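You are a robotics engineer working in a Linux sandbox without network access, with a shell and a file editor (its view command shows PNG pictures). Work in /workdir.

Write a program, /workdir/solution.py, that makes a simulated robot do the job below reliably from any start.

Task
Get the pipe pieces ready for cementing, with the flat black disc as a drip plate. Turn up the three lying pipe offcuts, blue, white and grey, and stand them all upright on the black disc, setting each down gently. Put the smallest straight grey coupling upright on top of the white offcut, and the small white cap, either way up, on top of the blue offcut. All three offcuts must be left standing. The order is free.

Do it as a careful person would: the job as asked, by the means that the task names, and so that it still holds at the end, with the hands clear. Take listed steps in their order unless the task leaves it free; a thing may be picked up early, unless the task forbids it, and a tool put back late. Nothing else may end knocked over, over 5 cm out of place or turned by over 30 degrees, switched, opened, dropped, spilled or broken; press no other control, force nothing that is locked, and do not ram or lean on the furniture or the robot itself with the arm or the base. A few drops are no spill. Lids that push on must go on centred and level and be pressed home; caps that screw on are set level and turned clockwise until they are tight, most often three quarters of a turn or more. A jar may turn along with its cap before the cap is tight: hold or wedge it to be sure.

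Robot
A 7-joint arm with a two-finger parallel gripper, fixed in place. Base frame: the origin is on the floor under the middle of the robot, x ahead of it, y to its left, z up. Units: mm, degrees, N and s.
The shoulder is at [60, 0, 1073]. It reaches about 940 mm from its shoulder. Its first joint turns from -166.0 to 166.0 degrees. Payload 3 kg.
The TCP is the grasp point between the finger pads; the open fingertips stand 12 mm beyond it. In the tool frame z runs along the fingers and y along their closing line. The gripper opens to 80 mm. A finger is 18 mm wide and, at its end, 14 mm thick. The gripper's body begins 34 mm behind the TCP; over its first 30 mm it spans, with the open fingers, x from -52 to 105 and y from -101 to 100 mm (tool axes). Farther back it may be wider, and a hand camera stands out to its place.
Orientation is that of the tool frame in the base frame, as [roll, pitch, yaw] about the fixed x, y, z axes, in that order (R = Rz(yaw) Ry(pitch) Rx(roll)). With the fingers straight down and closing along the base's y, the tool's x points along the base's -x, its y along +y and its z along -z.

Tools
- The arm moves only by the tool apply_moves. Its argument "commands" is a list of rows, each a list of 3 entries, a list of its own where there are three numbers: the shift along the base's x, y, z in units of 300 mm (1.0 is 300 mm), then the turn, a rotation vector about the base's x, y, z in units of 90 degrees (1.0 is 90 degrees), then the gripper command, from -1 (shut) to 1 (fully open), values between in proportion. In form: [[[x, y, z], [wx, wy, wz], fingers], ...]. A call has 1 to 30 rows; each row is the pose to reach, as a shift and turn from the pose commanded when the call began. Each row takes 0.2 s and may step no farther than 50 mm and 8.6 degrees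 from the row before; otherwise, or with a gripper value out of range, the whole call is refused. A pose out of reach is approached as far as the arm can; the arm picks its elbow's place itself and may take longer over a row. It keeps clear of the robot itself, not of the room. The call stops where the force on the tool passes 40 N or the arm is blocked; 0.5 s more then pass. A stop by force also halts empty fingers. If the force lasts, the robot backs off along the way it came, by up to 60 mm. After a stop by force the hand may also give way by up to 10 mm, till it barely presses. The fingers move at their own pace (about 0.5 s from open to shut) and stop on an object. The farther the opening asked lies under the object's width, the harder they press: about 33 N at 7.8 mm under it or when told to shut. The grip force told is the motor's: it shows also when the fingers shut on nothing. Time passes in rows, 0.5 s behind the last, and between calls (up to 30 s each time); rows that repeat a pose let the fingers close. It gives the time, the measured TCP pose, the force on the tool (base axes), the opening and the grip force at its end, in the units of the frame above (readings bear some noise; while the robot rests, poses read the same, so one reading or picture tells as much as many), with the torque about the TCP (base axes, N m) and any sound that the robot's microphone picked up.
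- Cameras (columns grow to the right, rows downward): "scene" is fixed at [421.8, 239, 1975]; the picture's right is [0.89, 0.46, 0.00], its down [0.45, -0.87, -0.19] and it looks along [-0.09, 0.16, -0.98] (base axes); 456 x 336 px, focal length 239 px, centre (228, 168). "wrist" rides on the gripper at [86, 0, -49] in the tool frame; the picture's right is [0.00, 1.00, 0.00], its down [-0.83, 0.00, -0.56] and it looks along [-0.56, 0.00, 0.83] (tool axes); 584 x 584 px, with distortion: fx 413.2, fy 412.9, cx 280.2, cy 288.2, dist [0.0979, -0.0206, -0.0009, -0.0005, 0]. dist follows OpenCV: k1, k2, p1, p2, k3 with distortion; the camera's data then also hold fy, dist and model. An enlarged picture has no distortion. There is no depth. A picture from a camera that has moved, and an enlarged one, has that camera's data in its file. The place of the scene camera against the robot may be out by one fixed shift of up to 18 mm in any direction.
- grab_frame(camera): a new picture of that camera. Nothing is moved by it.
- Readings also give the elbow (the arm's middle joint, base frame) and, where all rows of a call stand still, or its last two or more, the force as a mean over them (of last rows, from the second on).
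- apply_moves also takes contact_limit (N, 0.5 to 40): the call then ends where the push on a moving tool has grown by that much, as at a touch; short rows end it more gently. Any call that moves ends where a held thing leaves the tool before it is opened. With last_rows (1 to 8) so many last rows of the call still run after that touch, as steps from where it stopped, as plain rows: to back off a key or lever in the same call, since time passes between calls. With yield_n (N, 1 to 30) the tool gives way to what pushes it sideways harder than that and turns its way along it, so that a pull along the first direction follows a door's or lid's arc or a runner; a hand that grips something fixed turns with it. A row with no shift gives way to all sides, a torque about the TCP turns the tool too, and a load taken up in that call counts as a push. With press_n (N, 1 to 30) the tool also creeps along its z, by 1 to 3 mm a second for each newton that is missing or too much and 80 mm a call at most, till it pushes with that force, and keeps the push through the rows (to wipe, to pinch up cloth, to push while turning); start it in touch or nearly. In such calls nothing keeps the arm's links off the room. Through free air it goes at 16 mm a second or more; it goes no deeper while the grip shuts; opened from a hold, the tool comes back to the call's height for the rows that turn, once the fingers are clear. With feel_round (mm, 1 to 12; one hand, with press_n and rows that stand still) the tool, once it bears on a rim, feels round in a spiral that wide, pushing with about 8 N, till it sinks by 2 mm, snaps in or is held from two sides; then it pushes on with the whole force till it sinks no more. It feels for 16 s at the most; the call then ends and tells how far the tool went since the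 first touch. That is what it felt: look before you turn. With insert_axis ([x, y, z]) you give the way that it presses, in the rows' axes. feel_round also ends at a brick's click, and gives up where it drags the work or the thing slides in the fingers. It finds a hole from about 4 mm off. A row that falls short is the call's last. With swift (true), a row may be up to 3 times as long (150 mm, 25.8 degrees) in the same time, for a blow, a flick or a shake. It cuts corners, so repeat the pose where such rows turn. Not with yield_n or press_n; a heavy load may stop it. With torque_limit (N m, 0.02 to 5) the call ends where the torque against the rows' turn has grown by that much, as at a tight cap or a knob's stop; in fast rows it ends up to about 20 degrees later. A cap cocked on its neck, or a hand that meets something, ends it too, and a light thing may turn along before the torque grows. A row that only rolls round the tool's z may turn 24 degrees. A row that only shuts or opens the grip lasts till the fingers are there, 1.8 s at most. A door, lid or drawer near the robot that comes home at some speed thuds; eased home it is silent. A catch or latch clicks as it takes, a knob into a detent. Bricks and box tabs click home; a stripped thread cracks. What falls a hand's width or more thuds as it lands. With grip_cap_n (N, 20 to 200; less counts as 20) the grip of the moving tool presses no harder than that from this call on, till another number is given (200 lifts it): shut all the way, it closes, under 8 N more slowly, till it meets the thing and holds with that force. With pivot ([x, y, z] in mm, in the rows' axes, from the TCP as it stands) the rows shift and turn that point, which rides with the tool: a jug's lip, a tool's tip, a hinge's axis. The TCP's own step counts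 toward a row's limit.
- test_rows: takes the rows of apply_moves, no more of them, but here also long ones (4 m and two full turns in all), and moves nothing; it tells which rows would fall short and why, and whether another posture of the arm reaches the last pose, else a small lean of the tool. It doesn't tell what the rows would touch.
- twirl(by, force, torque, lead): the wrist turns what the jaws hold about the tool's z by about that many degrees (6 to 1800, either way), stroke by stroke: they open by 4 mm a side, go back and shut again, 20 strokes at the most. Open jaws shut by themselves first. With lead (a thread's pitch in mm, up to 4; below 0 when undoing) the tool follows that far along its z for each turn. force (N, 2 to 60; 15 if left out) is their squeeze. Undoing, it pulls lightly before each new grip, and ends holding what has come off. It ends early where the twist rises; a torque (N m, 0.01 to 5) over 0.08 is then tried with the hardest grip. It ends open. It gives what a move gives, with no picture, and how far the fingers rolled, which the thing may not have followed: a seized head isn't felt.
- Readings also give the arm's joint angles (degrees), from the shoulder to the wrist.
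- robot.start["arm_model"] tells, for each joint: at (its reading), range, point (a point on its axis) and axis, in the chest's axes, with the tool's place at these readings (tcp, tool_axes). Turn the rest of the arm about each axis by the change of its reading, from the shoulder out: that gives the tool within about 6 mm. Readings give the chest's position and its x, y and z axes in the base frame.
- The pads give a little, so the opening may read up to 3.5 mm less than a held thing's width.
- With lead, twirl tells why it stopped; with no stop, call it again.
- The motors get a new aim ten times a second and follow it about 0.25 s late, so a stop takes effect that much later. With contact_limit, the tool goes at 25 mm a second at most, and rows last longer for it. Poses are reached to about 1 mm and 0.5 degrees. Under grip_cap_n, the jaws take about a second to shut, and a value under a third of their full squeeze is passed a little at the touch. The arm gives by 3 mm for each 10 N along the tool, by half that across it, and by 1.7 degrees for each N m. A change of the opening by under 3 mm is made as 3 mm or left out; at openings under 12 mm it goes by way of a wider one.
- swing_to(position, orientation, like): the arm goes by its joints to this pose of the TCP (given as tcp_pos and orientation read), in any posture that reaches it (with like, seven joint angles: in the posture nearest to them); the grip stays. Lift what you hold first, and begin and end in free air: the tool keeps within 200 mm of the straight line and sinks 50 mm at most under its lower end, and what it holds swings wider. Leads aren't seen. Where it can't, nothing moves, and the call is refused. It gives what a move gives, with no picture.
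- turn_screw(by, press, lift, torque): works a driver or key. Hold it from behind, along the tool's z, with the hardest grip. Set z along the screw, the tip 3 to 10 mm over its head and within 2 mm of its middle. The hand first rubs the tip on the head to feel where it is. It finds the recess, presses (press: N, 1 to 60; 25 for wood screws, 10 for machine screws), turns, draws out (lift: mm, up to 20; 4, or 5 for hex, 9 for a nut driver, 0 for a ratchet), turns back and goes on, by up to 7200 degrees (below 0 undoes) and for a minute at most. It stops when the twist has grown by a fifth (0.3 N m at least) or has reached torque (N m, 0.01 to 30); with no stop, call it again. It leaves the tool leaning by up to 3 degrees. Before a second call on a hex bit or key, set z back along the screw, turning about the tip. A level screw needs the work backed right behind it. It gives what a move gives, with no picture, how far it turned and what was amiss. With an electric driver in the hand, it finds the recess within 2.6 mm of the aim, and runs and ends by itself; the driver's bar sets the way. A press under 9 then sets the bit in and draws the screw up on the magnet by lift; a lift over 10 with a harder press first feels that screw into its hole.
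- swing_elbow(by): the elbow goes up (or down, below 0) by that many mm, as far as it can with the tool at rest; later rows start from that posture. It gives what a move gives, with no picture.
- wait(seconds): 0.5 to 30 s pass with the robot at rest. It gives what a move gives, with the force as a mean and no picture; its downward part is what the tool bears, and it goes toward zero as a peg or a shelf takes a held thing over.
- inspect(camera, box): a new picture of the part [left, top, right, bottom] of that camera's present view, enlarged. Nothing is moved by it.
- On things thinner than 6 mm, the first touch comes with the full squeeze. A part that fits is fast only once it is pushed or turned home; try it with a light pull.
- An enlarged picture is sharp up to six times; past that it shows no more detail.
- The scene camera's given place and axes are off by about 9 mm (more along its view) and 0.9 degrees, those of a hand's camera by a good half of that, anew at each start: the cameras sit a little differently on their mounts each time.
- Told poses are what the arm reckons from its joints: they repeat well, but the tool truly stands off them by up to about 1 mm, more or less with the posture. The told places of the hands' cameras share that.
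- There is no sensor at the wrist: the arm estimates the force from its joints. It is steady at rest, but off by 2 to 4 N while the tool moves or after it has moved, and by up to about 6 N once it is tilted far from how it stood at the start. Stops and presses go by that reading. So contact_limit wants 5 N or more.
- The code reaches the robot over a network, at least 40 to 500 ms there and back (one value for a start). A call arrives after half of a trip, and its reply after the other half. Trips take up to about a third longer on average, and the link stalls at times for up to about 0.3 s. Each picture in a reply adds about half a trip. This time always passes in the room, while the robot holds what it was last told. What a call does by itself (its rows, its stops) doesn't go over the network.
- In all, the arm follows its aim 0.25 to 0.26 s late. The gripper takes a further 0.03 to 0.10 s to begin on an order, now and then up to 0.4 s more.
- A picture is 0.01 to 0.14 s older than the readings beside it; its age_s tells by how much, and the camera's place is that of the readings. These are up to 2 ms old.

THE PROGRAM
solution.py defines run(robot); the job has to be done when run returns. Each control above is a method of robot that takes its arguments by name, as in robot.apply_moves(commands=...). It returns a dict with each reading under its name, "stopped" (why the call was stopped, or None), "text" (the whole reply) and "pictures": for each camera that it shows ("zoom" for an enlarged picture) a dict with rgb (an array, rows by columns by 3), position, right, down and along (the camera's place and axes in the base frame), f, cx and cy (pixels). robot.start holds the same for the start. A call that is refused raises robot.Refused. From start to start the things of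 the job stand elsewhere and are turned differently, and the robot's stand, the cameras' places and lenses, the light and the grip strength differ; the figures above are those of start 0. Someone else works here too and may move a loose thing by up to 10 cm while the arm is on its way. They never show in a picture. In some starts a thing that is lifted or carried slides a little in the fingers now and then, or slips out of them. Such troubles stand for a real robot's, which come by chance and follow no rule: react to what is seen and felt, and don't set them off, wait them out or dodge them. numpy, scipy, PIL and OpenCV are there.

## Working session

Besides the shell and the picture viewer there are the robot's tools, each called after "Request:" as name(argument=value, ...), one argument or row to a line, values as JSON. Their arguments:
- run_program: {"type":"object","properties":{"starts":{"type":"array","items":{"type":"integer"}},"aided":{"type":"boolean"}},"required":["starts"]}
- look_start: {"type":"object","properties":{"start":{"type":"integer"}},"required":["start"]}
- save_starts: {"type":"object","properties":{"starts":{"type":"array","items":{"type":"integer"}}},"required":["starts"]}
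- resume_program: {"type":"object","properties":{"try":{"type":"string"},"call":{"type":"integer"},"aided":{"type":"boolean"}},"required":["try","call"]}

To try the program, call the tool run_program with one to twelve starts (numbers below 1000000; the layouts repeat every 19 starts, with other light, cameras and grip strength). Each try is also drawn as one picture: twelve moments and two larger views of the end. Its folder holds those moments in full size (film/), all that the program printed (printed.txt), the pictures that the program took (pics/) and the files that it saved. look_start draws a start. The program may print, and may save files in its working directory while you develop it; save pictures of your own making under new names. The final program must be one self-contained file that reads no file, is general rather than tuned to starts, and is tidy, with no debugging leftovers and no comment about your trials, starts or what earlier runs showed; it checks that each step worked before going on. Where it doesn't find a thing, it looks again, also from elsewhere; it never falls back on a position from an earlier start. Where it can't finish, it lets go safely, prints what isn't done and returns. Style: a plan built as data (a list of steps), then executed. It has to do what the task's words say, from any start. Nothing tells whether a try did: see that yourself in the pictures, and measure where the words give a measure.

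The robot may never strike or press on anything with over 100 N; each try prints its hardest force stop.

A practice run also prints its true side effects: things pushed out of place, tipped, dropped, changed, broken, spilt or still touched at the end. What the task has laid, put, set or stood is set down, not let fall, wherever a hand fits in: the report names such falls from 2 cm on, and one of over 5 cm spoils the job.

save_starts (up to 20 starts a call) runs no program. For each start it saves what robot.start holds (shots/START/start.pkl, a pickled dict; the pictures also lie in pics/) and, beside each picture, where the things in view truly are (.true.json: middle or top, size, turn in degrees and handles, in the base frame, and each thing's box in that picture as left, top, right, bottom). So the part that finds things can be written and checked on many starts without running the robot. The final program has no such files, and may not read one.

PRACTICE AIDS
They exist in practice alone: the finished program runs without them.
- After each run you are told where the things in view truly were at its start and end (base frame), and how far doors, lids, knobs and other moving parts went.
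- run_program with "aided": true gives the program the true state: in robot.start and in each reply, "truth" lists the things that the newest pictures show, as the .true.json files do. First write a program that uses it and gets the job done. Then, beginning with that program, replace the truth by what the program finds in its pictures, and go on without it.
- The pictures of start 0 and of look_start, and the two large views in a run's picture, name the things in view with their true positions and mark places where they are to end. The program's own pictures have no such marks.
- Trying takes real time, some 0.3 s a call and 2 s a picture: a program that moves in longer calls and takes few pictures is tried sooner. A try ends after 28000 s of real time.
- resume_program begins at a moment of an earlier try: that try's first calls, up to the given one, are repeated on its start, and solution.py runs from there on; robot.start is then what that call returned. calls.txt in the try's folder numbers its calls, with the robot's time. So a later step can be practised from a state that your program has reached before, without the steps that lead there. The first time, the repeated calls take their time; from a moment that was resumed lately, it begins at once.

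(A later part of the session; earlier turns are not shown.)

```bash
cd /workdir && sed -n 1520,1962p solution.py
```

```text
TO_SHIFT_LYING = ((90, 75, 62, -75, 50, -60, 41),)


class Job(Scout):
    """Works through a plan, always from what the room is seen to be like."""

    def __init__(self, robot, plan):
        super().__init__(robot)
        self.plan = plan
        self.mishaps = Counter()
        self.failed_poses = []
        self.past_strokes = []
        self.blank_readings = 0
        self.sought = None              # a thing that others are being put aside for

    # ---- choosing how to take a thing and where to put it

    def places_on_base(self, step):
        """Where the thing's middle may go, and a cost for each place; the cheapest first."""
        base, rise = self.room.tubes[step.base], UP * step.thing.length / 2
        if step.base != DISC:
            return (base.top + rise)[None], np.zeros(1)
        ahead = bearing(base.centre - self.planner.arm.shoulder)
        wished = {other.thing: base.top + other.spot[0] * heading(ahead) + other.spot[1] * heading(ahead + 90)
                  for other in self.plan if other.base == DISC and not self.is_done(other)}
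        feet = np.vstack([wished.pop(step.thing)] + [base.top + out * heading(ahead + np.arange(0.0, 360, 600 / out))
                                                     for out in (15, 30, 48)])
        free = self.free_around(feet + 12 * UP, step.thing, DISC)
        cost = np.linalg.norm(feet - feet[0], axis=1) / 12 + np.maximum(48 - free, 0) / 2
        for spot in wished.values():
            cost += np.maximum(64 - np.linalg.norm(feet - spot, axis=1), 0) / 4
        best = ranked(np.where(free > 30, cost, np.inf))
        return feet[best] + rise, cost[best]

    def places_on_bench(self, tube, upright):
        """Free places on the bench near the thing, to put it down and take it anew."""
        room = self.room
        feet = room.bench.point(np.arange(110.0, 300, 45)[:, None], np.arange(*room.span, 40)).reshape(-1, 3)
        free = self.free_around(feet + 3 * UP, tube.kind) - (0 if upright else tube.kind.length / 2)
        reach = np.linalg.norm((feet - self.planner.arm.shoulder)[:, :2], axis=1)
        cost = (np.linalg.norm((feet - tube.centre)[:, :2], axis=1) / 200 + np.abs(reach - 600) / 200
                + np.maximum(120 - free, 0) / 15)
        best = ranked(np.where(free > 45, cost, np.inf))[:12]
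        return feet[best] + UP * (tube.kind.length / 2 if upright else tube.kind.radius * FLAT), cost[best]

    def free_around(self, points, *ignored):
        """Distance from the points to the tray and to the other things."""
        free = [tube.distance(points) for kind, tube in self.room.tubes.items() if kind not in ignored]
        return np.min(free + [self.room.tray.beyond(points, TRAY_OUTSIDE)], axis=0)

    def failures(self, poses):
        """How often a pose like each of these has been tried in vain."""
        return np.array([sum(stretch(pose, failed, 15, 15) < 1 for failed in self.failed_poses) for pose in poses])

    def discouragement(self, poses):
        """A cost for having failed in such a pose, which after a second time rules it out."""
        failures = self.failures(poses)
        return np.where(failures < 2, failures, np.inf)

    def ways_to_place(self, held, places, upright, slack=0.0):
        """(middle, azimuth) pairs for setting the held thing down, the best first."""
        places, shape = list(zip(*places)), hand_shape(release_opening(held.kind)) - (0, 0, 0, slack)
        for first in range(0, len(places), 8):
            centres, azimuths, costs = map(np.array, zip(*[
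                (centre, azimuth, cost) for centre, cost in places[first:first + 8]
                for azimuth in self.planner.azimuths(centre)]))
            poses = place_poses(held, centres, azimuths, upright)
            costs = costs + self.planner.rate(standoff(poses), poses, shape) + self.failures(poses)
            if not upright:
                costs += self.turning_up_cost(held, centres, poses)
            if np.isfinite(costs).any():
                return [(centres[i], azimuths[i]) for i in ranked(costs)]
        return []

    def turning_up_cost(self, held, centres, poses):
        """How hard it would be to turn the held thing up, once it is laid at these places in these poses."""
        planner, costs = self.planner, []
        grip = next(grips(held.kind, TO_TURN_UP[0]))
        for way in (held.way,) if held.way else (1, -1):
            azimuths = nearest_turn(bearing(way * tool_axes(poses) @ held.axis), planner.azimuths(centres[0]).mean())
            picks = posed(centres + heading(azimuths) * held.kind.length / 2 + 5 * UP, azimuths, grip.lean - 90)
            costs.append(2 * planner.rate(planner.hover(picks), picks, hand_shape(grip.opening)))
        return np.minimum(np.min(costs, axis=0), 20.0)

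    def ways_to_pick(self, tube, grip):
        """Poses for taking the thing in this grip, the best first."""
        poses = pick_poses(tube, grip, self.planner.azimuths(tube.centre, 7.5))
        cost = self.planner.rate(self.planner.hover(poses), poses, hand_shape(grip.opening))
        cost += self.discouragement(poses) + np.abs(poses[:, 3] - self.hand.pose[3]) / 1000
        return poses[ranked(cost)]

    def choose_grip(self, kind, step=None):
        """A grip and poses that take the thing to its base or, failing that, aside; None if there are none."""
        room, tube = self.room, self.room.tubes[kind]
        if room.borne_by(kind):
            return None
        options = []                                        # leans, places and whether it ends upright
        if tube.upright and tube.way < 0:
            options.append((TO_LAY_DOWN, self.places_on_bench(tube, False), False))
        elif step is not None and self.is_ready(step.base) and not tube.unread:
            leans = (TO_TURN_UP if not tube.upright else ONTO_DISC if step.base == DISC
                     else OUT_OF_TRAY if room.tray.holds(tube.centre) else ONTO_OFFCUT)
            options.append((leans, self.places_on_base(step), True))
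        if step is not None and not tube.upright:           # standing free, it shows all its sides and suits any grip
            options.append((TO_TURN_UP, self.places_on_bench(tube, True), True))
        options.append((TO_SHIFT_STANDING if tube.upright else TO_SHIFT_LYING,
                        self.places_on_bench(tube, tube.upright), tube.upright))
        for leans, places, upright in options:
            for grip in (grip for group in leans for grip in grips(kind, group)):
                poses = self.ways_to_pick(tube, grip)
                with room.without(kind):
                    if len(poses) and self.ways_to_place(as_held(tube, grip, poses[0, :3], tool_axes(poses[0])),
                                                         places, upright):
                        return grip, poses
        return self.choose_askew_grip(tube)

    def choose_askew_grip(self, tube):
        """A grip and poses that get a short thing out of where no square grip fits; None if there are none."""
        if tube.upright:
            choices = [replace(grip, askew=True) for grip in grips(tube.kind, TO_SHIFT_STANDING[0])]
        else:
            choices = [Grip(lean, tube.kind.length / 2 - short, opening, askew=True) for short, opening, lean
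                       in itertools.product((0.0, 8.0, 16.0), (42.0, 50.0, 58.0), TO_SHIFT_LYING[0])]
        for grip in choices if tube.kind.short else ():
            poses = self.ways_to_pick(tube, grip)
            if len(poses):
                return grip, poses
        return None

    def choose_blocker(self, kind, spared):
        """The thing to put aside first so that this one can be taken; None if that would not help."""
        room = self.room
        gaps = {other: apart(tube.centre, room.tubes[kind].centre) for other, tube in room.tubes.items()
                if other in TOP_DOWN and other not in (kind, DISC, *spared)}
        near = [other for other in sorted(gaps, key=gaps.get) if gaps[other] < ELBOW_ROOM]
        with room.without(*near):
            if not near or self.choose_grip(kind) is None:
                return None
        for other in near:
            with room.without(other, *room.borne_by(other)):
                if self.choose_grip(kind) is not None:
                    return other
        return near[0]

    def lies_open(self, tube):
        """Whether a roomy grip would fit the thing at this place."""
        kind, (leans,) = tube.kind, TO_SHIFT_STANDING if tube.upright else TO_SHIFT_LYING
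        roomy = (replace(grip, askew=kind.short) for grip in itertools.islice(grips(kind, leans), len(leans)))
        return any(len(self.ways_to_pick(tube, grip)) for grip in roomy)

    def strokes(self, tube):
        """Free strokes along the ground that give the thing more room, the best first."""
        room, skin = self.room, tube.skin()
        first, step = (room.tray.yaw, 9) if tube.upright else (bearing(tube.axis), 30 if tube.kind.short else 90)
        strokes = np.vstack([length * heading(first + np.arange(0.0, 360, step)) for length in (26.0, 42.0, 60.0)])
        brink, cost = min(10.0, room.bench.depth(skin).min() - 5), np.full(len(strokes), np.inf)
        with room.without(DISC):
            for i, stroke in enumerate(strokes):
                gaps = room.distances(skin[skin[:, 2] > tube.centre[2]] + np.linspace(STILL, stroke, 8)[:, None]).min(2)
                free = np.all(gaps > np.minimum(gaps[:, :1] - 0.5, 1.5))    # it may brush along what it touches now
                if free and room.bench.depth(skin + stroke).min() > brink:
                    gain = (room.crowding(tube.centre) - room.crowding(tube.centre + stroke)
                            + 0.3 * self.lies_open(replace(tube, centre=tube.centre + stroke)))
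                    cost[i] = np.linalg.norm(stroke) / 1500 - gain if gain > 0.01 else np.inf
        return strokes[ranked(cost)]

    def choose_rake(self, tube):
        """Poses to begin in, a stroke, whether the fingers go on top for want of room behind, and their opening."""
        def tries_in_vain(way):
            return sum(apart(place, tube.centre) < 8 and on_top == way[0] and unit(stroke) @ unit(way[1]) > 0.9
                       for place, stroke, on_top in self.past_strokes)

        planner = self.planner
        with self.room.without(tube.kind):
            ways = itertools.product((False, True), self.strokes(tube), (FULL_OPENING, 0.0))
            for on_top, stroke, opening in sorted(ways, key=tries_in_vain):
                shape = hand_shape(opening)
                poses = rake_poses(tube, bearing(stroke), planner.azimuths(tube.centre).mean(), opening, on_top)
                for way in (STILL, stroke):
                    poses = poses[planner.gap(shifted(poses, way), shape[::9]) > 0]
                ends = shifted(poses, stroke)
                legs = (planner.hover(poses), poses), (ends, poses), (planner.hover(ends), ends)
                cost = sum(planner.rate(outer, inner, shape) for outer, inner in legs)
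                cost += np.abs(poses[:, 4:]).sum(1) / 60 + self.discouragement(poses)
                if np.isfinite(cost).any():
                    return poses[ranked(cost)], stroke + 3 * unit(stroke), on_top, opening
        raise Cornered(f"found no way to take the {tube.kind.name}")

    # ---- picking and placing

    def take(self, kind, step=None, spared=()):
        """Pick the thing up. If there is no way to it, put aside what bars it, or get it into the open."""
        for _ in range(6):
            if choice := self.choose_grip(kind, step):
                self.pick(kind, *choice)
                if choice[0].askew:
                    self.let_go()
                return
            if blocker := self.choose_blocker(kind, spared):
                self.sought = self.sought or kind
                spared += (blocker,)
                self.find(blocker)
                self.take(blocker, None, spared + (kind,))
                if self.hand.held is not None:
                    self.put_aside()
            else:
                self.rake(kind)
            self.find(kind)
        raise Cornered(f"the {kind.name} is still out of the fingers' reach")

    def hover_over(self, kind, poses, opening):
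        """Bring the hand over one of these poses at the thing; that one counts as failed until it has worked."""
        hovers = self.planner.hover(poses)
        self.hand.set_fingers(opening)
        try:
            pose = poses[(hovers == self.approach(kind, hovers)).all(1).argmax()]
        except Trouble as trouble:
            self.failed_poses += list(poses[:MOST_GOALS if isinstance(trouble, Unreachable) else 1])
            raise
        self.failed_poses.append(pose)
        return pose

    def rake(self, kind):
        """Draw the thing with a fingertip to where there is more room round it."""
        hand, room = self.hand, self.room
        poses, stroke, on_top, opening = self.choose_rake(room.tubes[kind])
        self.past_strokes.append((room.tubes[kind].centre, stroke, on_top))
        pose = self.hover_over(kind, poses, opening)
        if hand.feel_toward(shifted(pose, 5 * on_top * UP), 6, 2.5):
            raise Knock(f"the hand met something over the {kind.name}")
        if on_top:
            hand.feel_toward(shifted(pose, -6 * UP), 5, 0.6)
            pose = shifted(hand.pose, -1.0 * UP)
        if hand.feel_toward(shifted(pose, stroke), 9, 2.5):
            raise Knock(f"the {kind.name} met something as it was drawn")
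        room.tubes[kind] = replace(room.tubes[kind], centre=room.tubes[kind].centre + stroke)
        self.failed_poses.pop()
        back = shifted(hand.pose, 4 * UP if on_top else -2 * unit(stroke))
        hand.follow([hand.pose, back, self.planner.hover(back)], 0.5)

    def pick(self, kind, grip, poses):
        hand, room = self.hand, self.room
        azimuth = self.hover_over(kind, poses, grip.opening)[3]
        tube = room.tubes[kind]
        poses = pick_poses(tube, grip, azimuth + np.array([-20.0, 0.0, 20.0]))
        pose = poses[np.abs(poses[:, 3] - azimuth).argmin()]
        hand.settle_at(self.planner.hover(pose, 0.7 * HOVER))
        if not hand.feel_toward(pose, 10, 5.0):
            hand.settle_at(pose)
        elif hand.pose[2] < pose[2] + 8:                    # the fingertips are on the ground already
            hand.settle_at(shifted(hand.pose, 2 * UP))
        else:
            raise Knock(f"the fingers met something over the {kind.name}")
        held = as_held(tube, grip, hand.origin, hand.axes)
        hand.set_fingers(0.0)
        if not -4.2 < hand.width - 2 * kind.radius < (kind.length if grip.askew else 4.2):
            hand.set_fingers(grip.opening)
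            raise Knock(f"the fingers did not close on the {kind.name}")
        hand.held = held
        del room.tubes[kind]
        self.failed_poses.pop()
        hand.follow([hand.pose, self.planner.hover(pose, 25.0)], 0.6)

    def measure_load(self):
        """See how the held thing sits now; the pads keep it centred along their closing line."""
        fit = fit_load(self.hand.picture(), self.hand.held)
        if fit.support > 0.4:
            leeway = np.array([np.inf, 2.0, np.inf])
            self.hand.held = replace(fit.tube, centre=np.clip(fit.tube.centre, -leeway, leeway))

    def set_down(self, places, upright, base=None):
        """Carry the held thing to one of the places, lower it till it touches, and let go."""
        hand, room, kind = self.hand, self.room, self.hand.held.kind
        self.measure_load()
        ways = self.ways_to_place(hand.held, places, upright) or self.ways_to_place(hand.held, places, upright, 2.5)
        if not ways:
            raise Unreachable(f"found no place for the {kind.name}")
        goals = standoff(place_poses(hand.held, *map(np.array, zip(*ways)), upright))
        if base is None:
            goal, shift = self.travel(goals), STILL
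        else:
            before = room.tubes[base]
            goal = self.approach(base, goals)
            shift = room.tubes[base].centre - before.centre
        centre, azimuth = ways[np.abs(goals - goal).sum(1).argmin()]
        centre = centre + shift
        self.failed_poses.append(place_poses(hand.held, [centre], [azimuth], upright)[0])
        for _ in range(2):
            self.measure_load()
            (pose,) = place_poses(hand.held, [centre], [azimuth], upright)
            if self.planner.gap(pose[None], hand_shape(release_opening(kind)))[0] < -3.5:
                raise Trouble(f"there is no room to set the {kind.name} down as it is held")
            above = shifted(pose, 13 * UP)
            if above[2] > hand.pose[2] + 3:                 # it has slid down, so rise before going across
                hand.settle_at(shifted(hand.pose, (above - hand.pose)[2] * UP))
            hand.settle_at(above)
        if not hand.feel_toward(shifted(pose, -10 * UP), 5, 0.8):
            hand.follow([hand.pose, shifted(pose, 25 * UP)], 0.5)
            raise Knock(f"the {kind.name} met nothing to stand on")
        placed = Tube(kind, centre, UP if upright else heading(bearing(hand.load[0].axis)), hand.held.way)
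        room.tubes[kind], hand.held = placed, None
        self.failed_poses.pop()
        room.doubtful.add(kind)
        hand.set_fingers(release_opening(kind))
        hand.follow([hand.pose, standoff(hand.pose)], 0.5)
        if self.sight(hand.picture(), placed, 5, strict=True):
            room.note(placed)

    def put_aside(self):
        """Set the held thing on the bench: standing if it is held about upright or is to be read, else lying."""
        (tube,) = self.hand.load
        steep = tube.unread or (abs(tube.axis[2]) > (0.3 if tube.kind.short else 0.7) and tube.way >= 0)
        for upright in (steep, not steep):
            with suppress(Unreachable):
                return self.set_down(self.places_on_bench(tube, upright), upright)
        self.let_go()
        raise Knock(f"the {tube.kind.name} had to be put down askew")

    def let_go(self):
        """Lower the held thing, however it sits in the fingers, till it touches the bench, and leave it."""
        hand, room, planner, kind = self.hand, self.room, self.planner, self.hand.held.kind
        (places, costs), turns = self.places_on_bench(hand.load[0], False), np.arange(-150.0, 151.0, 25.0)
        centres = np.repeat(places, len(turns), axis=0)
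        poses = posed(centres, np.tile(hand.pose[3] + turns, len(places)), *hand.pose[4:])
        poses[:, :3] -= tool_axes(poses) @ hand.held.centre
        shape = hand_shape(hand.width + 13, hand.held)
        poses[:, 2] += 2 - planner.gaps(poses, shape)[0]
        above = shifted(poses, 50 * UP)
        costs = (costs[:, None] + np.abs(turns) / 50).ravel()
        costs += planner.rate(above, poses, shape) + planner.rate(standoff(poses), poses, shape)
        if not hand.load[0].upright:
            costs += self.turning_up_cost(hand.held, centres, poses)
        with suppress(Unreachable):
            self.travel(above[ranked(costs)])
        while hand.pose[2] > room.bench.top and not hand.feel_toward(shifted(hand.pose, -40 * UP), 6, 2.0):
            pass
        room.tubes[kind], hand.held = room.landed(hand.load[0]), None
        room.doubtful.add(kind)
        hand.set_fingers(hand.width + 13)
        hand.follow([hand.pose, standoff(hand.pose)], 0.5)

    # ---- working through the plan

    def is_done(self, step):
        return (self.room.stands_on(step.thing, step.base) and self.is_ready(step.base)
                and (not step.thing.marked or self.room.tubes[step.thing].way > 0))

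    def is_ready(self, base):
        return all(self.is_done(step) for step in self.plan if step.thing == base)

    def next_step(self):
        """The first step that is open, can be tried and has not been given up; a sought thing's comes first."""
        steps = [step for step in self.plan if not self.is_done(step) and self.mishaps[step.thing] < MOST_MISHAPS]
        sought = [step for step in steps if step.thing == self.sought]
        return next(iter(sought + [step for step in steps if self.is_ready(step.base)]), None)

    def do(self, step):
        hand, room = self.hand, self.room
        if step.base not in room.tubes:
            self.find(step.base)
        if hand.held is None:
            self.find(step.thing)
            if room.tubes[step.thing].unread:
                self.read_way_up(step.thing)
                self.blank_readings += room.tubes[step.thing].unread * (1.0 if room.tubes[step.thing].upright else 0.5)
            if room.tubes[step.thing].unread and self.blank_readings > 3:
                print(f"The print on the {step.thing.name} does not show, so its way up is a guess.")
                room.tubes[step.thing] = replace(room.tubes[step.thing], way=1)
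            if self.is_done(step):
                return
            self.take(step.thing, step)
        if hand.held is None:                               # it was only got into the open
            return
        if self.is_ready(step.base) and hand.held.way >= 0 and not hand.held.unread:
            with suppress(Unreachable):
                return self.set_down(self.places_on_base(step), True, step.base)
        self.mishaps[step.thing] += 1
        self.put_aside()

    def recover(self, trouble):
        """After a mishap: back away, and doubt whatever may have been knocked."""
        hand, room = self.hand, self.room
        if hand.dropped is not None:
            room.tubes[hand.dropped.kind] = room.landed(hand.dropped)
            room.doubtful.add(hand.dropped.kind)
            hand.dropped = None
        if isinstance(trouble, Cornered):                   # folded tighter, the arm has more ways near its base
            self.planner.arm.fold = FULL_FOLD
        if isinstance(trouble, Knock):
            room.doubtful |= {kind for kind, tube in room.tubes.items()
                              if kind in TOP_DOWN and apart(tube.centre, hand.origin) < 150}
        if self.planner.gap(hand.pose[None], hand.shape)[0] < 20:
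            ways_out = [[hand.pose, away] for away in (shifted(hand.pose, 50 * UP), standoff(hand.pose))]
            with suppress(Trouble):
                hand.follow(max(ways_out, key=lambda path: self.planner.gap(sampled(path)[1:], hand.shape).min()), 0.5)

    def attempt(self, subject, action, *arguments):
        """Run one piece of work; a mishap is told, counted against its subject and recovered from."""
        try:
            action(*arguments)
            return True
        except Trouble as trouble:
            print(f"Trying again: {trouble}.")
            self.mishaps[subject] += trouble.weight
            self.recover(trouble)
            return False

    def work(self):
        hand, room = self.hand, self.room
        if not any(self.attempt(None, self.survey) for _ in range(4)):
            return
        reviewed = False
        for _ in range(MOST_MISHAPS * 12):
            step = self.next_step()
            in_doubt = [kind for kind in TOP_DOWN if kind in room.doubtful and self.mishaps[kind] < MOST_MISHAPS
                        and (step is None or kind != step.thing)]
            if in_doubt:
                self.attempt(in_doubt[0], self.find, in_doubt[0])
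            elif hand.held is not None and (step is None or step.thing != hand.held.kind or self.flipped):
                self.attempt(hand.held.kind, self.put_aside)
            elif step is not None:
                if self.attempt(step.thing, self.do, step):
                    self.sought = None
                reviewed = False
            elif not reviewed:
                room.doubtful |= set(TOP_DOWN)
                reviewed = True
            else:
                return


def run(robot):
    job = Job(robot, PLAN)
    try:
        job.work()
    except Exception as error:                              # whatever it was, leave the room safe
        print(f"Stopped early: {error!r}.")
    if job.hand.held is not None:
        with suppress(Trouble):
            job.let_go()
    for step in PLAN:
        if not job.is_done(step) or step.thing in job.room.doubtful:
            print(f"Not done: the {step.thing.name} is not seen standing on the {step.base.name}.")
```

```bash
cd /workdir && cat /tmp/d552.py; echo ------; cat runs/068_start552/printed.txt | head -60; echo -----; cat dev/res4.py; echo ----; cat /tmp/h555.py; echo ---; cat dev/spy.py; ls runs/068_start552
```

```text
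import sys; A=sys.argv[1:]; sys.argv=sys.argv[:1]
exec(open('/workdir/dev/fake.py').read().split("if __name__")[0])
for n in range(19):
    r=true_room(n); print(n,round(r.bench.depth(r.tubes[DISC].centre)),round(r.tray.beyond(r.tubes[DISC].centre,TRAY_INSIDE)-4-80),end=' | ')
print()
F=Fake(1); job=Job(F,PLAN); r=F.room; room=job.room
room.bench=replace(r.bench,doubt=10,low_from=r.bench.along(r.tray.centre)-208); room.tray=r.tray; room.tubes=dict(r.tubes); room.elbows=r.elbows; room.span=(-400,300)
t=room.tubes[GREY]=Tube(GREY,np.r_[(r.tubes[DISC].centre+94*heading(140))[:2],875.2],heading(50))
print(r.tray.beyond(t.centre,TRAY_INSIDE)-4)
for i in range(8):
    c=job.choose_rake(t); print(c[0][0].round(),c[1].round(),c[2:]); job.past_strokes.append((t.centre,c[1],c[2]))
------
Trying again: the grey offcut is no longer in the fingers.
Trying again: the hand met something over the grey offcut.
Trying again: the grey offcut is still out of the fingers' reach.
Trying again: the grey offcut has moved.
Trying again: the grey offcut is still out of the fingers' reach.
Trying again: the hand met something over the grey offcut.
Trying again: the hand met something over the grey offcut.
Trying again: the hand met something over the grey offcut.
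Trying again: the hand met something over the grey offcut.
Trying again: the grey offcut is no longer in the fingers.
-----


# dev only: resume in mid-job with an empty hand (needs spy.py, aided). BENCH0 and STANDING are set per try.
_rb=Job.rough_bench
Job.rough_bench=lambda s,*p: _rb(s,*p) if p else BENCH0
_survey2=Job.survey
def survey(s):
    _survey2(s); room=s.room
    for k,c in STANDING: room.tubes[k]=Tube(k,np.array(c,float),UP)
    if COUPLING in room.tubes: room.tubes[COUPLING]=replace(room.tubes[COUPLING],way=0)
    room.span=min(room.span[0],-450),room.span[1]
Job.survey=survey
_run4=run
def run(robot):
    robot.start=dict(robot.wait(seconds=0.5),arm_model=robot.start['arm_model'],**{k:robot.start[k] for k in ('chest axes','chest position')})
    robot.start['pictures']={c:robot.grab_frame(camera=c)['pictures'][c] for c in ('scene','wrist')}
    _run4(robot)
----
BENCH0=Bench(45.,386.,doubt=60.); LIMIT=1020
STANDING=((GREY,(699,501,907)),(WHITE,(636,501,917)),(BLUE,(684,439,932)))
Job.read_way_up=lambda s,k:None
_rk=Job.rake
def rake(s,kind):
    t=SPY.truth[kind.name]; say('  BEFORE',t['centre'],t['yaw'],t['tilt'],'seen',s.room.tubes[kind].centre.round(1),s.room.tubes[kind].axis.round(2),'wall',s.room.tray.beyond(s.room.tubes[kind].skin(),TRAY_INSIDE).max().round(1))
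    _rk(s,kind)
Job.rake=rake
---


# ---- development hook: logs only, the job never sees the truth
import pickle, time, traceback
_NAMES={(32,100):WHITE,(32,80):GREY,(32,130):BLUE,(34,16):CAP,(28,39):COUPLING,(33,46):MIDDLE_COUPLING,(40,56):LARGE_COUPLING,(150,6):DISC}
LIMIT=1800
CALLS=open('moves.txt','w',buffering=1)
def say(*a): print(*a,file=CALLS)
def pk(t): return (t.kind.name,t.centre,t.axis)
class Spy:
    def __init__(s,robot): s.r=robot; s.start=robot.start; s.Refused=robot.Refused; s.truth={}; s.note(robot.start); s.log=[]; s.tag=[]; s.t=0
    def note(s,r):
        for t in r.get('truth',[]):
            k='size' in t and _NAMES.get((int(t['size'][0]),int(t['size'][2])))
            if k:
                o=s.truth.get(k.name); h=getattr(s,'__dict__').get('job') and s.job.hand.held
                if o and np.linalg.norm(np.array(o['centre'])-t['centre'])>4 and not (h and h.kind==k): say('  TRUTH moved',k.name,o['centre'],'->',t['centre'],t['tilt'])
                s.truth[k.name]=t
            if t['name']=='parts tray':
                o=s.truth.get('tray')
                if o and np.linalg.norm(np.array(o['centre'])-t['centre'])>4: say('  TRUTH moved tray',o['centre'],'->',t['centre'])
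                s.truth['tray']=t
    def __getattr__(s,n):
        def f(**k):
            if s.t>LIMIT: raise RuntimeError('practice time limit')
            r=getattr(s.r,n)(**k)
            if n=='test_rows':
                if 'would fall short' in r: say('   TEST',r['text'][:300].replace('\n',' '))
                return r
            s.note(r)
            if n=='grab_frame':
                j=s.job; say(f'  PIC {len(s.log)}','/'.join(s.tag))
                s.log.append(dict(data=r['pictures']['wrist'],last=s.last,truth=dict(s.truth),held=j.hand.held and pk(j.hand.held),tag='/'.join(s.tag),mount=j.hand.mount,
                                  room=dict(tubes=[pk(t) for t in j.room.tubes.values()],doubtful=[k.name for k in j.room.doubtful],bench=j.room.bench.__dict__,tray=j.room.tray and j.room.tray.__dict__,warmth=j.room.warmth),sights=[]))
            else:
                s.last={a:r[a] for a in ('tcp_pos','orientation','grip_width','joint angles')}; s.t=r['time_s']
                if n!='wait': say('    ',r['time_s'],len(k['commands']) if 'commands' in k else n,r['tcp_pos'],r['orientation'],r['force'],r['grip_width'],np.round(r['joint angles']).astype(int).tolist(),r['stopped'] or '',[(a,r[a]) for a in r if a not in ('stopped','text','time_s','tcp_pos','orientation','force','ft_torque','grip_width','grip_force','joint angles','elbow',"joints allow a turn about the tool's z of",'chest position','chest axes','truth','pictures','mean force')] or '')
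            return r
        return f
def _tagged(name):
    inner=getattr(Job,name)
    def f(s,*a,**k):
        spy=s.hand.robot; label=name+''.join(' '+x.name for x in a if isinstance(x,Kind))+''.join(' '+x.thing.name for x in a if isinstance(x,Step))
        spy.tag.append(label); say('>',spy.t,'/'.join(spy.tag))
        try:
            r=inner(s,*a,**k)
            if name in ('choose_grip','choose_askew_grip'): say('  GRIP',r and (r[0],r[1][0].round()))
            if name in ('read_way_up','find') and a[0]==COUPLING: say('  WAY',s.room.tubes[COUPLING].way,s.room.tubes[COUPLING].axis.round(2),{x:spy.truth.get(COUPLING.name,{}).get(x) for x in ('tilt','yaw')})
            if name=='choose_blocker': say('  BLOCKER',r and r.name)
            if name=='choose_rake': say('  RAKE',r[0][0].round(),r[1].round(),r[2:])
            if name=='calibrate': say('  MOUNT',s.hand.mount.round(2))
            if name=='survey': say('  ROOM',s.room.bench,s.room.tray,{k.name:t.centre.round(1).tolist() for k,t in s.room.tubes.items()},len(s.room.elbows),s.room.span,s.room.warmth)
            return r
        except Trouble as e:
            say('  TROUBLE',e); raise
        finally: spy.tag.pop()
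    setattr(Job,name,f)
for _n in ('survey','calibrate','find','choose_grip','choose_blocker','let_go','read_way_up','rake','choose_rake','pick','set_down','put_aside','recover'): _tagged(_n)
_refit,_fit_load,_solve,_sight,_colour=refit,fit_load,solve_mount,Job.sight,has_its_colour
LAST={}
def refit(*a): LAST['fit']=_refit(*a); LAST['col']=None; return LAST['fit']
def has_its_colour(*a): LAST['col']=bool(_colour(*a)); return LAST['col']
def _err(tube):
    t=SPY.truth.get(tube.kind.name)
    return '' if t is None else f"err {(tube.centre-t['centre']).round(1)} tilt {np.degrees(np.arccos(np.clip(tube.axis[2],-1,1))):.0f}/{t['tilt']}"
def sight(s,picture,tube,reach,strict=False):
    r=_sight(s,picture,tube,reach,strict); f=LAST['fit']; SPY.log[-1]['sights'].append(pk(f.tube))
    say(f"  SIGHT {tube.kind.name} {'strict' if strict else 'loose'} {'YES' if r else 'no' if r is False else 'unseen'} s={f.support:.2f} e={f.ends:.2f} sh={f.share:.2f} col={LAST['col']} shift={(f.tube.centre-tube.centre).round(1)}",_err(f.tube)); return r
Job.sight=sight
def fit_load(picture,held):
    f=_fit_load(picture,held); b=f.tube.in_base(*picture.hand[:2]); SPY.log[-1]['sights'].append(pk(b))
    say(f"  LOAD {held.kind.name} s={f.support:.2f} change={(f.tube.centre-held.centre).round(1)} {np.degrees(np.arccos(min(1,f.tube.axis@held.axis))):.1f}",_err(b)); return f
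_marks=print_side
def print_side(*a):
    r=_marks(*a); say('  MARKS',r); return r
def solve_mount(*a):
    r=_solve(*a); say('  SOLVE',r[0].round(2),r[1].round(1),round(r[2],2)); return r
_run=run
def run(robot):
    global SPY
    SPY=spy=Spy(robot); init=Job.__init__
    def keep(s,*a): spy.job=s; s.hand=Hand(spy); init(s,*a)
    Job.__init__=keep
    try: _run(spy)
    finally:
        say('END',spy.t); print('robot time',spy.t,'pictures',len(spy.log)); pickle.dump(spy.log,open('log.pkl','wb'))
calls.txt
film
film.png
pics
printed.txt
solution.py
```

```bash
cd /workdir && grep -n "BEFORE\|RAKE\|AFTER" runs/069_start555/moves.txt | head -40; sed -n 1,40p runs/069_start555/moves.txt | cut -c1-220
```

```text
53:  BEFORE [109.0, 724.0, 878.0] 100.0 91 seen [108.7 723.9 877.3] [-0.99 -0.14  0.  ] wall -5.9
56:  RAKE [105. 727. 906. -37. -20.   0.] [29.  4.  0.] (True, 0.0)
91:  BEFORE [109.0, 724.0, 878.0] 100.0 91 seen [108.7 723.8 877.3] [-0.99 -0.15  0.  ] wall -6.0
94:  RAKE [105. 726. 906. -37. -20.   0.] [  4. -29.   0.] (True, 0.0)
127:  BEFORE [108.0, 724.0, 878.0] 100.0 91 seen [108.8 723.7 877.3] [-0.99 -0.14  0.  ] wall -6.1
130:  RAKE [108. 725. 906. -52. -30.   0.] [23. 18.  0.] (True, 0.0)
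162:  BEFORE [108.0, 724.0, 878.0] 100.0 91 seen [108.6 723.7 877.3] [-0.99 -0.14  0.  ] wall -5.9
165:  RAKE [105. 726. 906. -37. -20.   0.] [29.  4.  0.] (True, 0.0)
201:  BEFORE [108.0, 724.0, 878.0] 100.0 91 seen [108.8 723.7 877.3] [-0.99 -0.14  0.  ] wall -6.1
204:  RAKE [105. 726. 906. -37. -20.   0.] [  4. -29.   0.] (True, 0.0)
233:  BEFORE [108.0, 724.0, 878.0] 100.0 91 seen [108.5 723.9 877.3] [-0.98 -0.19  0.  ] wall -6.1
236:  RAKE [107. 725. 906. -34. -30.   0.] [28.  5.  0.] (True, 0.0)
> 0 survey
     571.5 10 [130.4, 468.5, 1190.8] [179.9, -34.0, 146.0] [-0.4, -0.9, -0.8] 80.0 [79, -22, -7, 130, 33, 66, 94]  
  PIC 0 survey
     575.4 10 [341.5, 282.1, 1192.2] [-179.8, -34.2, 140.9] [-2.1, 0.4, 0.0] 80.0 [66, -28, -30, 129, 20, 84, 76]  
  PIC 1 survey
     579.3 10 [549.7, 94.9, 1190.8] [179.9, -33.9, 135.4] [-1.3, -0.3, -0.7] 80.0 [56, 6, -58, 97, 28, 106, 43]  
     580.2 swing_elbow [549.8, 94.9, 1190.8] [-180.0, -33.9, 135.4] [-1.2, -0.4, -0.5] 80.0 [56, 6, -58, 97, 27, 106, 43]  [('out of reach, approached as far as the arm can', 'row 1')]
  PIC 2 survey
     584.9 8 [762.2, 117.1, 1191.5] [179.7, -34.0, 102.8] [-1.1, -1.8, 0.3] 80.0 [21, 45, -48, 47, 65, 110, 74]  
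     586.5 swing_elbow [762.1, 117.5, 1191.6] [179.6, -34.0, 102.9] [0.4, -2.3, -0.7] 80.0 [6, 39, -13, 49, 42, 101, 78]  [('out of reach, approached as far as the arm can', 'row 1')]
  PIC 3 survey
     590.5 10 [568.7, 317.2, 1191.8] [-180.0, -34.0, 110.6] [1.0, -4.1, -0.3] 80.0 [27, 5, -6, 99, 35, 78, 83]  
  PIC 4 survey
     594.4 10 [368.8, 514.2, 1191.3] [179.9, -33.9, 107.1] [0.4, -3.1, 0.3] 80.0 [41, -5, 11, 114, 35, 55, 109]  
  PIC 5 survey
     597.9 8 [275.9, 599.6, 1132.3] [-179.8, -62.0, 127.3] [1.3, -1.2, -0.1] 80.0 [45, 6, 15, 115, 72, 58, 70]  
  PIC 6 survey
> 599.0 survey/find white cap
     613.9 18 [578.1, 129.9, 1040.5] [180.0, -9.9, 131.6] [-0.2, -0.5, -0.7] 80.0 [18, 2, -7, 120, 10, 64, 55]  
  PIC 7 survey/find white cap
  SIGHT white cap strict YES s=0.71 e=0.69 sh=1.00 col=True shift=[-0.3  0.9  0. ] err [-2.  -1.8  0. ] tilt 0/0
> 614.9 survey/calibrate
     617.2 6 [624.5, 78.5, 1039.4] [-179.9, -34.0, 131.7] [0.2, -1.0, 0.0] 80.0 [11, 20, -14, 97, 28, 90, 39]  
  PIC 8 survey/calibrate
  SOLVE [ 0.01 -0.01  2.91  0.    0.   -0.  ] [596.1 110.  868.2] 0.36
     621.1 8 [595.1, 110.8, 943.1] [179.9, 1.8, 131.8] [-0.8, -1.5, -0.6] 80.0 [25, 9, -13, 128, 1, 42, 60]  
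  PIC 9 survey/calibrate
  SOLVE [-0.01 -0.37  3.73  0.13  0.22 -0.  ] [596.2 111.4 867.6] 0.47
     625.6 11 [607.6, 129.0, 935.3] [-180.0, -16.1, -176.0] [-0.2, -2.2, -1.1] 80.0 [18, 20, -6, 110, 5, 66, 6]  
     628.4 11 [619.9, 147.2, 929.8] [-179.7, -33.8, -123.6] [-3.0, -0.8, -1.9] 80.0 [22, 31, -2, 95, -18, 83, -29]  
  PIC 10 survey/calibrate
  SOLVE [ 1.33  0.69  4.21  0.08  0.22 -0.  ] [598.1 111.3 867.8] 0.53
     632.8 11 [608.8, 129.3, 935.6] [-179.9, -16.1, -70.5] [-1.4, -0.6, 0.5] 80.0 [13, 13, 4, 124, -24, 45, -75]  
     635.5 11 [600.6, 111.0, 943.0] [179.8, 1.9, -18.4] [-0.9, -0.7, -1.4] 80.0 [-1, 11, 13, 124, -2, 46, -149]  
  PIC 11 survey/calibrate
  SOLVE [ 1.32  0.7   4.32  0.08  0.23 -0.  ] [598.1 111.3 867.7] 0.55
  MOUNT [ 1.32  0.7   4.32  0.08  0.23 -0.  ]
  ROOM Bench(yaw=np.float64(45.0), front=np.float64(380.0), top=860.0, doubt=10.0, low_from=np.float64(61.6242676450305)) Tray(centre=array([247.80579655, 629.1120926 , 860.        ]), yaw=np.float64(48.1243268420381), d
> 636.6 find smallest coupling
     663.5 3 [600.0, 110.9, 958.0] [179.8, 1.9, -18.5] [-0.7, -1.6, -2.6] 80.0 [-1, 10, 13, 124, -2, 48, -149]  
```

```bash
cd /workdir && sed -n 50,130p runs/069_start555/moves.txt | cut -c1-260
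```

```text
  GRIP None
> 674.7 choose_blocker smallest coupling
  BLOCKER None
  BEFORE [109.0, 724.0, 878.0] 100.0 91 seen [108.7 723.9 877.3] [-0.99 -0.14  0.  ] wall -5.9
> 674.7 rake smallest coupling
> 674.7 rake smallest coupling/choose_rake
  RAKE [105. 727. 906. -37. -20.   0.] [29.  4.  0.] (True, 0.0)
     682.3 2 [67.8, 736.4, 1053.1] [-179.6, -34.0, -19.0] [-0.3, -2.8, -0.4] 0.0 [88, 58, 29, 37, -53, 107, -61]  
     685.9 5 [61.8, 645.9, 1085.4] [-179.5, -34.0, -19.1] [-0.2, -2.0, -0.5] 0.0 [73, 31, 36, 79, -45, 97, -50]  
     688.7 11 [65.4, 671.0, 1123.5] [-179.9, -21.1, -73.0] [-0.9, -1.7, -1.3] 0.0 [79, 48, 30, 39, -26, 117, -10]  
     691.5 11 [70.6, 695.5, 1161.5] [-180.0, -8.2, -127.3] [-1.4, -2.2, -2.5] 0.0 [72, 38, 28, 52, -11, 99, 42]  
     695.2 16 [95.5, 700.8, 1008.6] [179.8, -20.2, 143.7] [0.1, -1.7, 0.6] 0.0 [68, 26, 19, 97, 12, 48, 113]  
     696.6 4 [105.3, 726.8, 970.6] [-179.6, -19.8, 142.6] [-1.9, -1.9, 0.5] 0.0 [69, 34, 17, 91, 10, 48, 114]  
  PIC 13 rake smallest coupling
  SIGHT smallest coupling loose unseen s=0.00 e=0.00 sh=0.00 col=None shift=[ 0.5 -0.9  0. ] err [ 0.3 -1.  -0.7] tilt 90/91
     703.5 25 [105.1, 726.6, 910.5] [179.8, -20.2, 143.3] [-0.6, -0.6, 0.0] 0.0 [69, 38, 17, 92, 10, 41, 111]  
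     706.0 19 [105.4, 726.6, 908.9] [179.8, -20.2, 143.3] [-0.2, -1.2, 1.2] 0.0 [69, 39, 17, 92, 10, 41, 111] stopped in row 9: the force on the tool changed by as much as was asked; the commanded pose now lies on the row's line, as far along as the tool got [
     708.9 12 [133.5, 730.6, 907.7] [179.8, -20.2, 143.3] [-2.3, -2.1, -1.0] 0.0 [68, 40, 17, 90, 10, 42, 109]  
     710.1 3 [133.5, 730.7, 911.4] [179.8, -20.2, 143.3] [-1.1, -1.1, -1.1] 0.0 [68, 40, 17, 90, 10, 43, 109]  
     711.9 6 [133.8, 730.8, 976.6] [179.8, -20.2, 143.3] [-1.1, -1.5, -2.0] 0.0 [67, 34, 17, 88, 11, 49, 111]  
> 711.9 find smallest coupling
     713.9 5 [172.0, 702.9, 1053.2] [-179.9, -33.8, 144.0] [-0.7, -0.4, -2.0] 0.0 [54, 26, 24, 94, 27, 52, 97]  
     715.3 2 [172.2, 703.0, 1053.1] [-179.9, -33.8, 144.0] [-0.4, -0.4, -1.9] 79.8 [54, 26, 24, 94, 27, 52, 97]  
  PIC 14 find smallest coupling
  SIGHT smallest coupling strict no s=0.33 e=0.10 sh=1.00 col=None shift=[-18.3  -2.6   0. ] err [10.1  1.4 -0.7] tilt 90/91
     720.4 12 [113.3, 725.5, 1056.9] [-179.8, -22.2, -153.9] [-1.2, 0.0, -0.3] 79.8 [69, 52, 26, 44, -1, 98, 62]  
  PIC 15 find smallest coupling
  SIGHT smallest coupling strict no s=0.52 e=0.55 sh=1.00 col=None shift=[0.1 0.4 0. ] err [-0.2 -0.1 -0.7] tilt 90/91
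     725.7 4 [89.9, 703.0, 1073.4] [-179.9, -22.1, -154.0] [-0.9, -0.4, -2.7] 79.8 [66, 42, 28, 60, 1, 92, 63]  
     728.7 12 [74.4, 666.8, 1156.2] [179.9, -18.6, -92.7] [-0.9, -1.4, -1.4] 79.8 [80, 50, 28, 30, -19, 121, 7]  
     731.6 12 [61.7, 630.1, 1240.0] [-179.9, -15.3, -31.6] [0.6, -0.7, -1.4] 79.8 [70, 27, 37, 60, -27, 108, -49]  
     733.1 swing_elbow [62.0, 630.1, 1240.0] [-179.9, -15.3, -31.7] [0.0, -0.9, -0.4] 79.8 [89, 23, 8, 61, -16, 105, -55]  [('out of reach, approached as far as the arm can', 'row 1')]
     736.9 16 [27.9, 681.2, 1101.0] [179.8, -33.8, 56.6] [0.1, -2.1, 0.6] 79.8 [81, 12, 16, 108, -39, 40, -115]  
     738.4 5 [85.5, 688.3, 1052.7] [-179.6, -33.9, 55.7] [0.0, -1.0, 0.6] 79.8 [80, 15, 10, 110, -41, 32, -116]  
  PIC 16 find smallest coupling
  SIGHT smallest coupling strict YES s=0.58 e=0.60 sh=1.00 col=True shift=[0.  0.3 0. ] err [-0.3 -0.2 -0.7] tilt 90/91
  WAY 0 [-0.99 -0.15  0.  ] {'tilt': 91, 'yaw': 100.0}
> 739.5 choose_grip smallest coupling smallest coupling
  GRIP None
> 739.5 choose_blocker smallest coupling
  BLOCKER None
  BEFORE [109.0, 724.0, 878.0] 100.0 91 seen [108.7 723.8 877.3] [-0.99 -0.15  0.  ] wall -6.0
> 739.5 rake smallest coupling
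> 739.5 rake smallest coupling/choose_rake
  RAKE [105. 726. 906. -37. -20.   0.] [  4. -29.   0.] (True, 0.0)
     746.7 2 [85.3, 688.4, 1052.9] [-179.6, -33.9, 55.7] [0.0, -1.3, 0.7] 0.0 [80, 15, 10, 110, -41, 32, -116]  
     749.2 3 [84.1, 685.4, 1057.6] [-179.6, -33.9, 55.7] [0.7, -2.1, -2.4] 0.0 [80, 14, 10, 111, -40, 32, -116]  
     752.6 14 [82.7, 629.5, 1048.9] [-179.9, -20.1, -19.2] [-0.1, -1.1, -0.6] 0.0 [86, 20, 9, 95, -22, 75, -59]  
     756.0 14 [80.8, 575.5, 1041.8] [-179.7, -6.3, -93.9] [-1.0, -0.5, -1.1] 0.0 [85, 10, 3, 109, 0, 67, 2]  
     758.9 12 [88.7, 620.6, 1019.1] [-179.9, -12.9, -154.8] [-1.5, -1.7, 0.0] 0.0 [88, 19, -4, 100, 13, 69, 53]  
     761.9 12 [97.6, 666.0, 997.3] [-179.9, -19.9, 143.3] [0.8, -1.4, -0.6] 0.0 [90, 20, -7, 105, 27, 47, 103]  
     763.3 4 [105.0, 727.1, 970.0] [-179.9, -19.9, 143.4] [-0.7, -1.1, -0.4] 0.0 [90, 33, -8, 90, 28, 51, 103]  
  PIC 17 rake smallest coupling
  SIGHT smallest coupling loose unseen s=0.00 e=0.00 sh=0.00 col=None shift=[ 0.5 -0.9  0. ] err [ 0.3 -1.1 -0.7] tilt 90/91
     770.0 24 [105.1, 726.6, 910.9] [-180.0, -19.9, 143.4] [-0.7, -2.0, 0.2] 0.0 [89, 38, -6, 91, 30, 45, 101]  
     772.5 19 [105.1, 726.4, 908.9] [180.0, -20.4, 143.4] [-1.5, -0.9, -0.4] 0.0 [89, 38, -6, 91, 31, 44, 100] stopped in row 10: the force on the tool changed by as much as was asked; the commanded pose now lies on the row's line, as far along as the tool got
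     775.5 12 [109.9, 697.5, 908.3] [179.9, -20.4, 143.4] [-1.2, -0.3, -1.5] 0.0 [88, 33, -5, 99, 32, 42, 98]  
     776.6 3 [109.5, 697.4, 911.7] [179.9, -20.4, 143.4] [-1.3, -1.7, -2.1] 0.0 [88, 33, -6, 99, 31, 42, 98]  
     778.4 6 [110.3, 697.6, 977.3] [179.9, -20.4, 143.4] [-0.2, -1.5, -2.8] 0.0 [88, 27, -6, 98, 28, 48, 102]  
> 778.4 find smallest coupling
     780.5 5 [148.3, 671.2, 1052.5] [179.7, -33.9, 145.7] [-1.0, -0.6, -1.3] 0.0 [79, 18, -3, 102, 41, 54, 87]  
     781.9 2 [148.1, 671.4, 1052.3] [179.7, -33.9, 145.7] [-0.9, -0.4, -0.4] 80.0 [79, 18, -3, 102, 41, 54, 87]  
  PIC 18 find smallest coupling
  SIGHT smallest coupling strict no s=0.33 e=0.42 sh=1.00 col=None shift=[-3.5 20.   0. ] err [ 1.5 -8.9 -0.7] tilt 90/91
     788.1 5 [90.5, 627.4, 1117.4] [179.7, -33.9, 145.7] [0.3, -1.0, -0.9] 80.0 [82, 5, -1, 111, 38, 54, 95]  
     791.1 12 [94.9, 580.9, 1166.6] [179.7, -31.9, -154.5] [-1.1, 1.2, -2.2] 80.0 [79, 16, -2, 84, 26, 100, 52]  
     794.0 12 [98.0, 532.6, 1216.7] [-179.9, -29.3, -94.5] [-1.4, -0.6, -2.1] 80.0 [80, 18, 7, 70, -1, 121, 2]  
     797.1 12 [79.4, 606.1, 1142.7] [179.8, -32.4, -34.0] [-0.8, -2.4, 0.5] 80.0 [87, 23, 13, 77, -28, 103, -47]  
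     800.1 12 [60.3, 681.2, 1068.9] [179.9, -33.7, 26.3] [1.7, -3.5, 0.0] 80.0 [80, 19, 19, 99, -45, 60, -86]  
     801.3 3 [70.5, 705.4, 1052.7] [-179.8, -34.1, 26.1] [0.2, -3.5, 0.7] 80.0 [80, 24, 18, 94, -47, 59, -86]  
  PIC 19 find smallest coupling
  SIGHT smallest coupling strict YES s=0.58 e=0.58 sh=1.00 col=True shift=[ 0.3 -0.2  0. ] err [ 0.8 -0.3 -0.7] tilt 90/91
  WAY 0 [-0.99 -0.14  0.  ] {'tilt': 91, 'yaw': 100.0}
> 802.4 choose_grip smallest coupling smallest coupling
  GRIP None
> 802.4 choose_blocker smallest coupling
  BLOCKER None
  BEFORE [108.0, 724.0, 878.0] 100.0 91 seen [108.8 723.7 877.3] [-0.99 -0.14  0.  ] wall -6.1
> 802.4 rake smallest coupling
> 802.4 rake smallest coupling/choose_rake
  RAKE [108. 725. 906. -52. -30.   0.] [23. 18.  0.] (True, 0.0)
```

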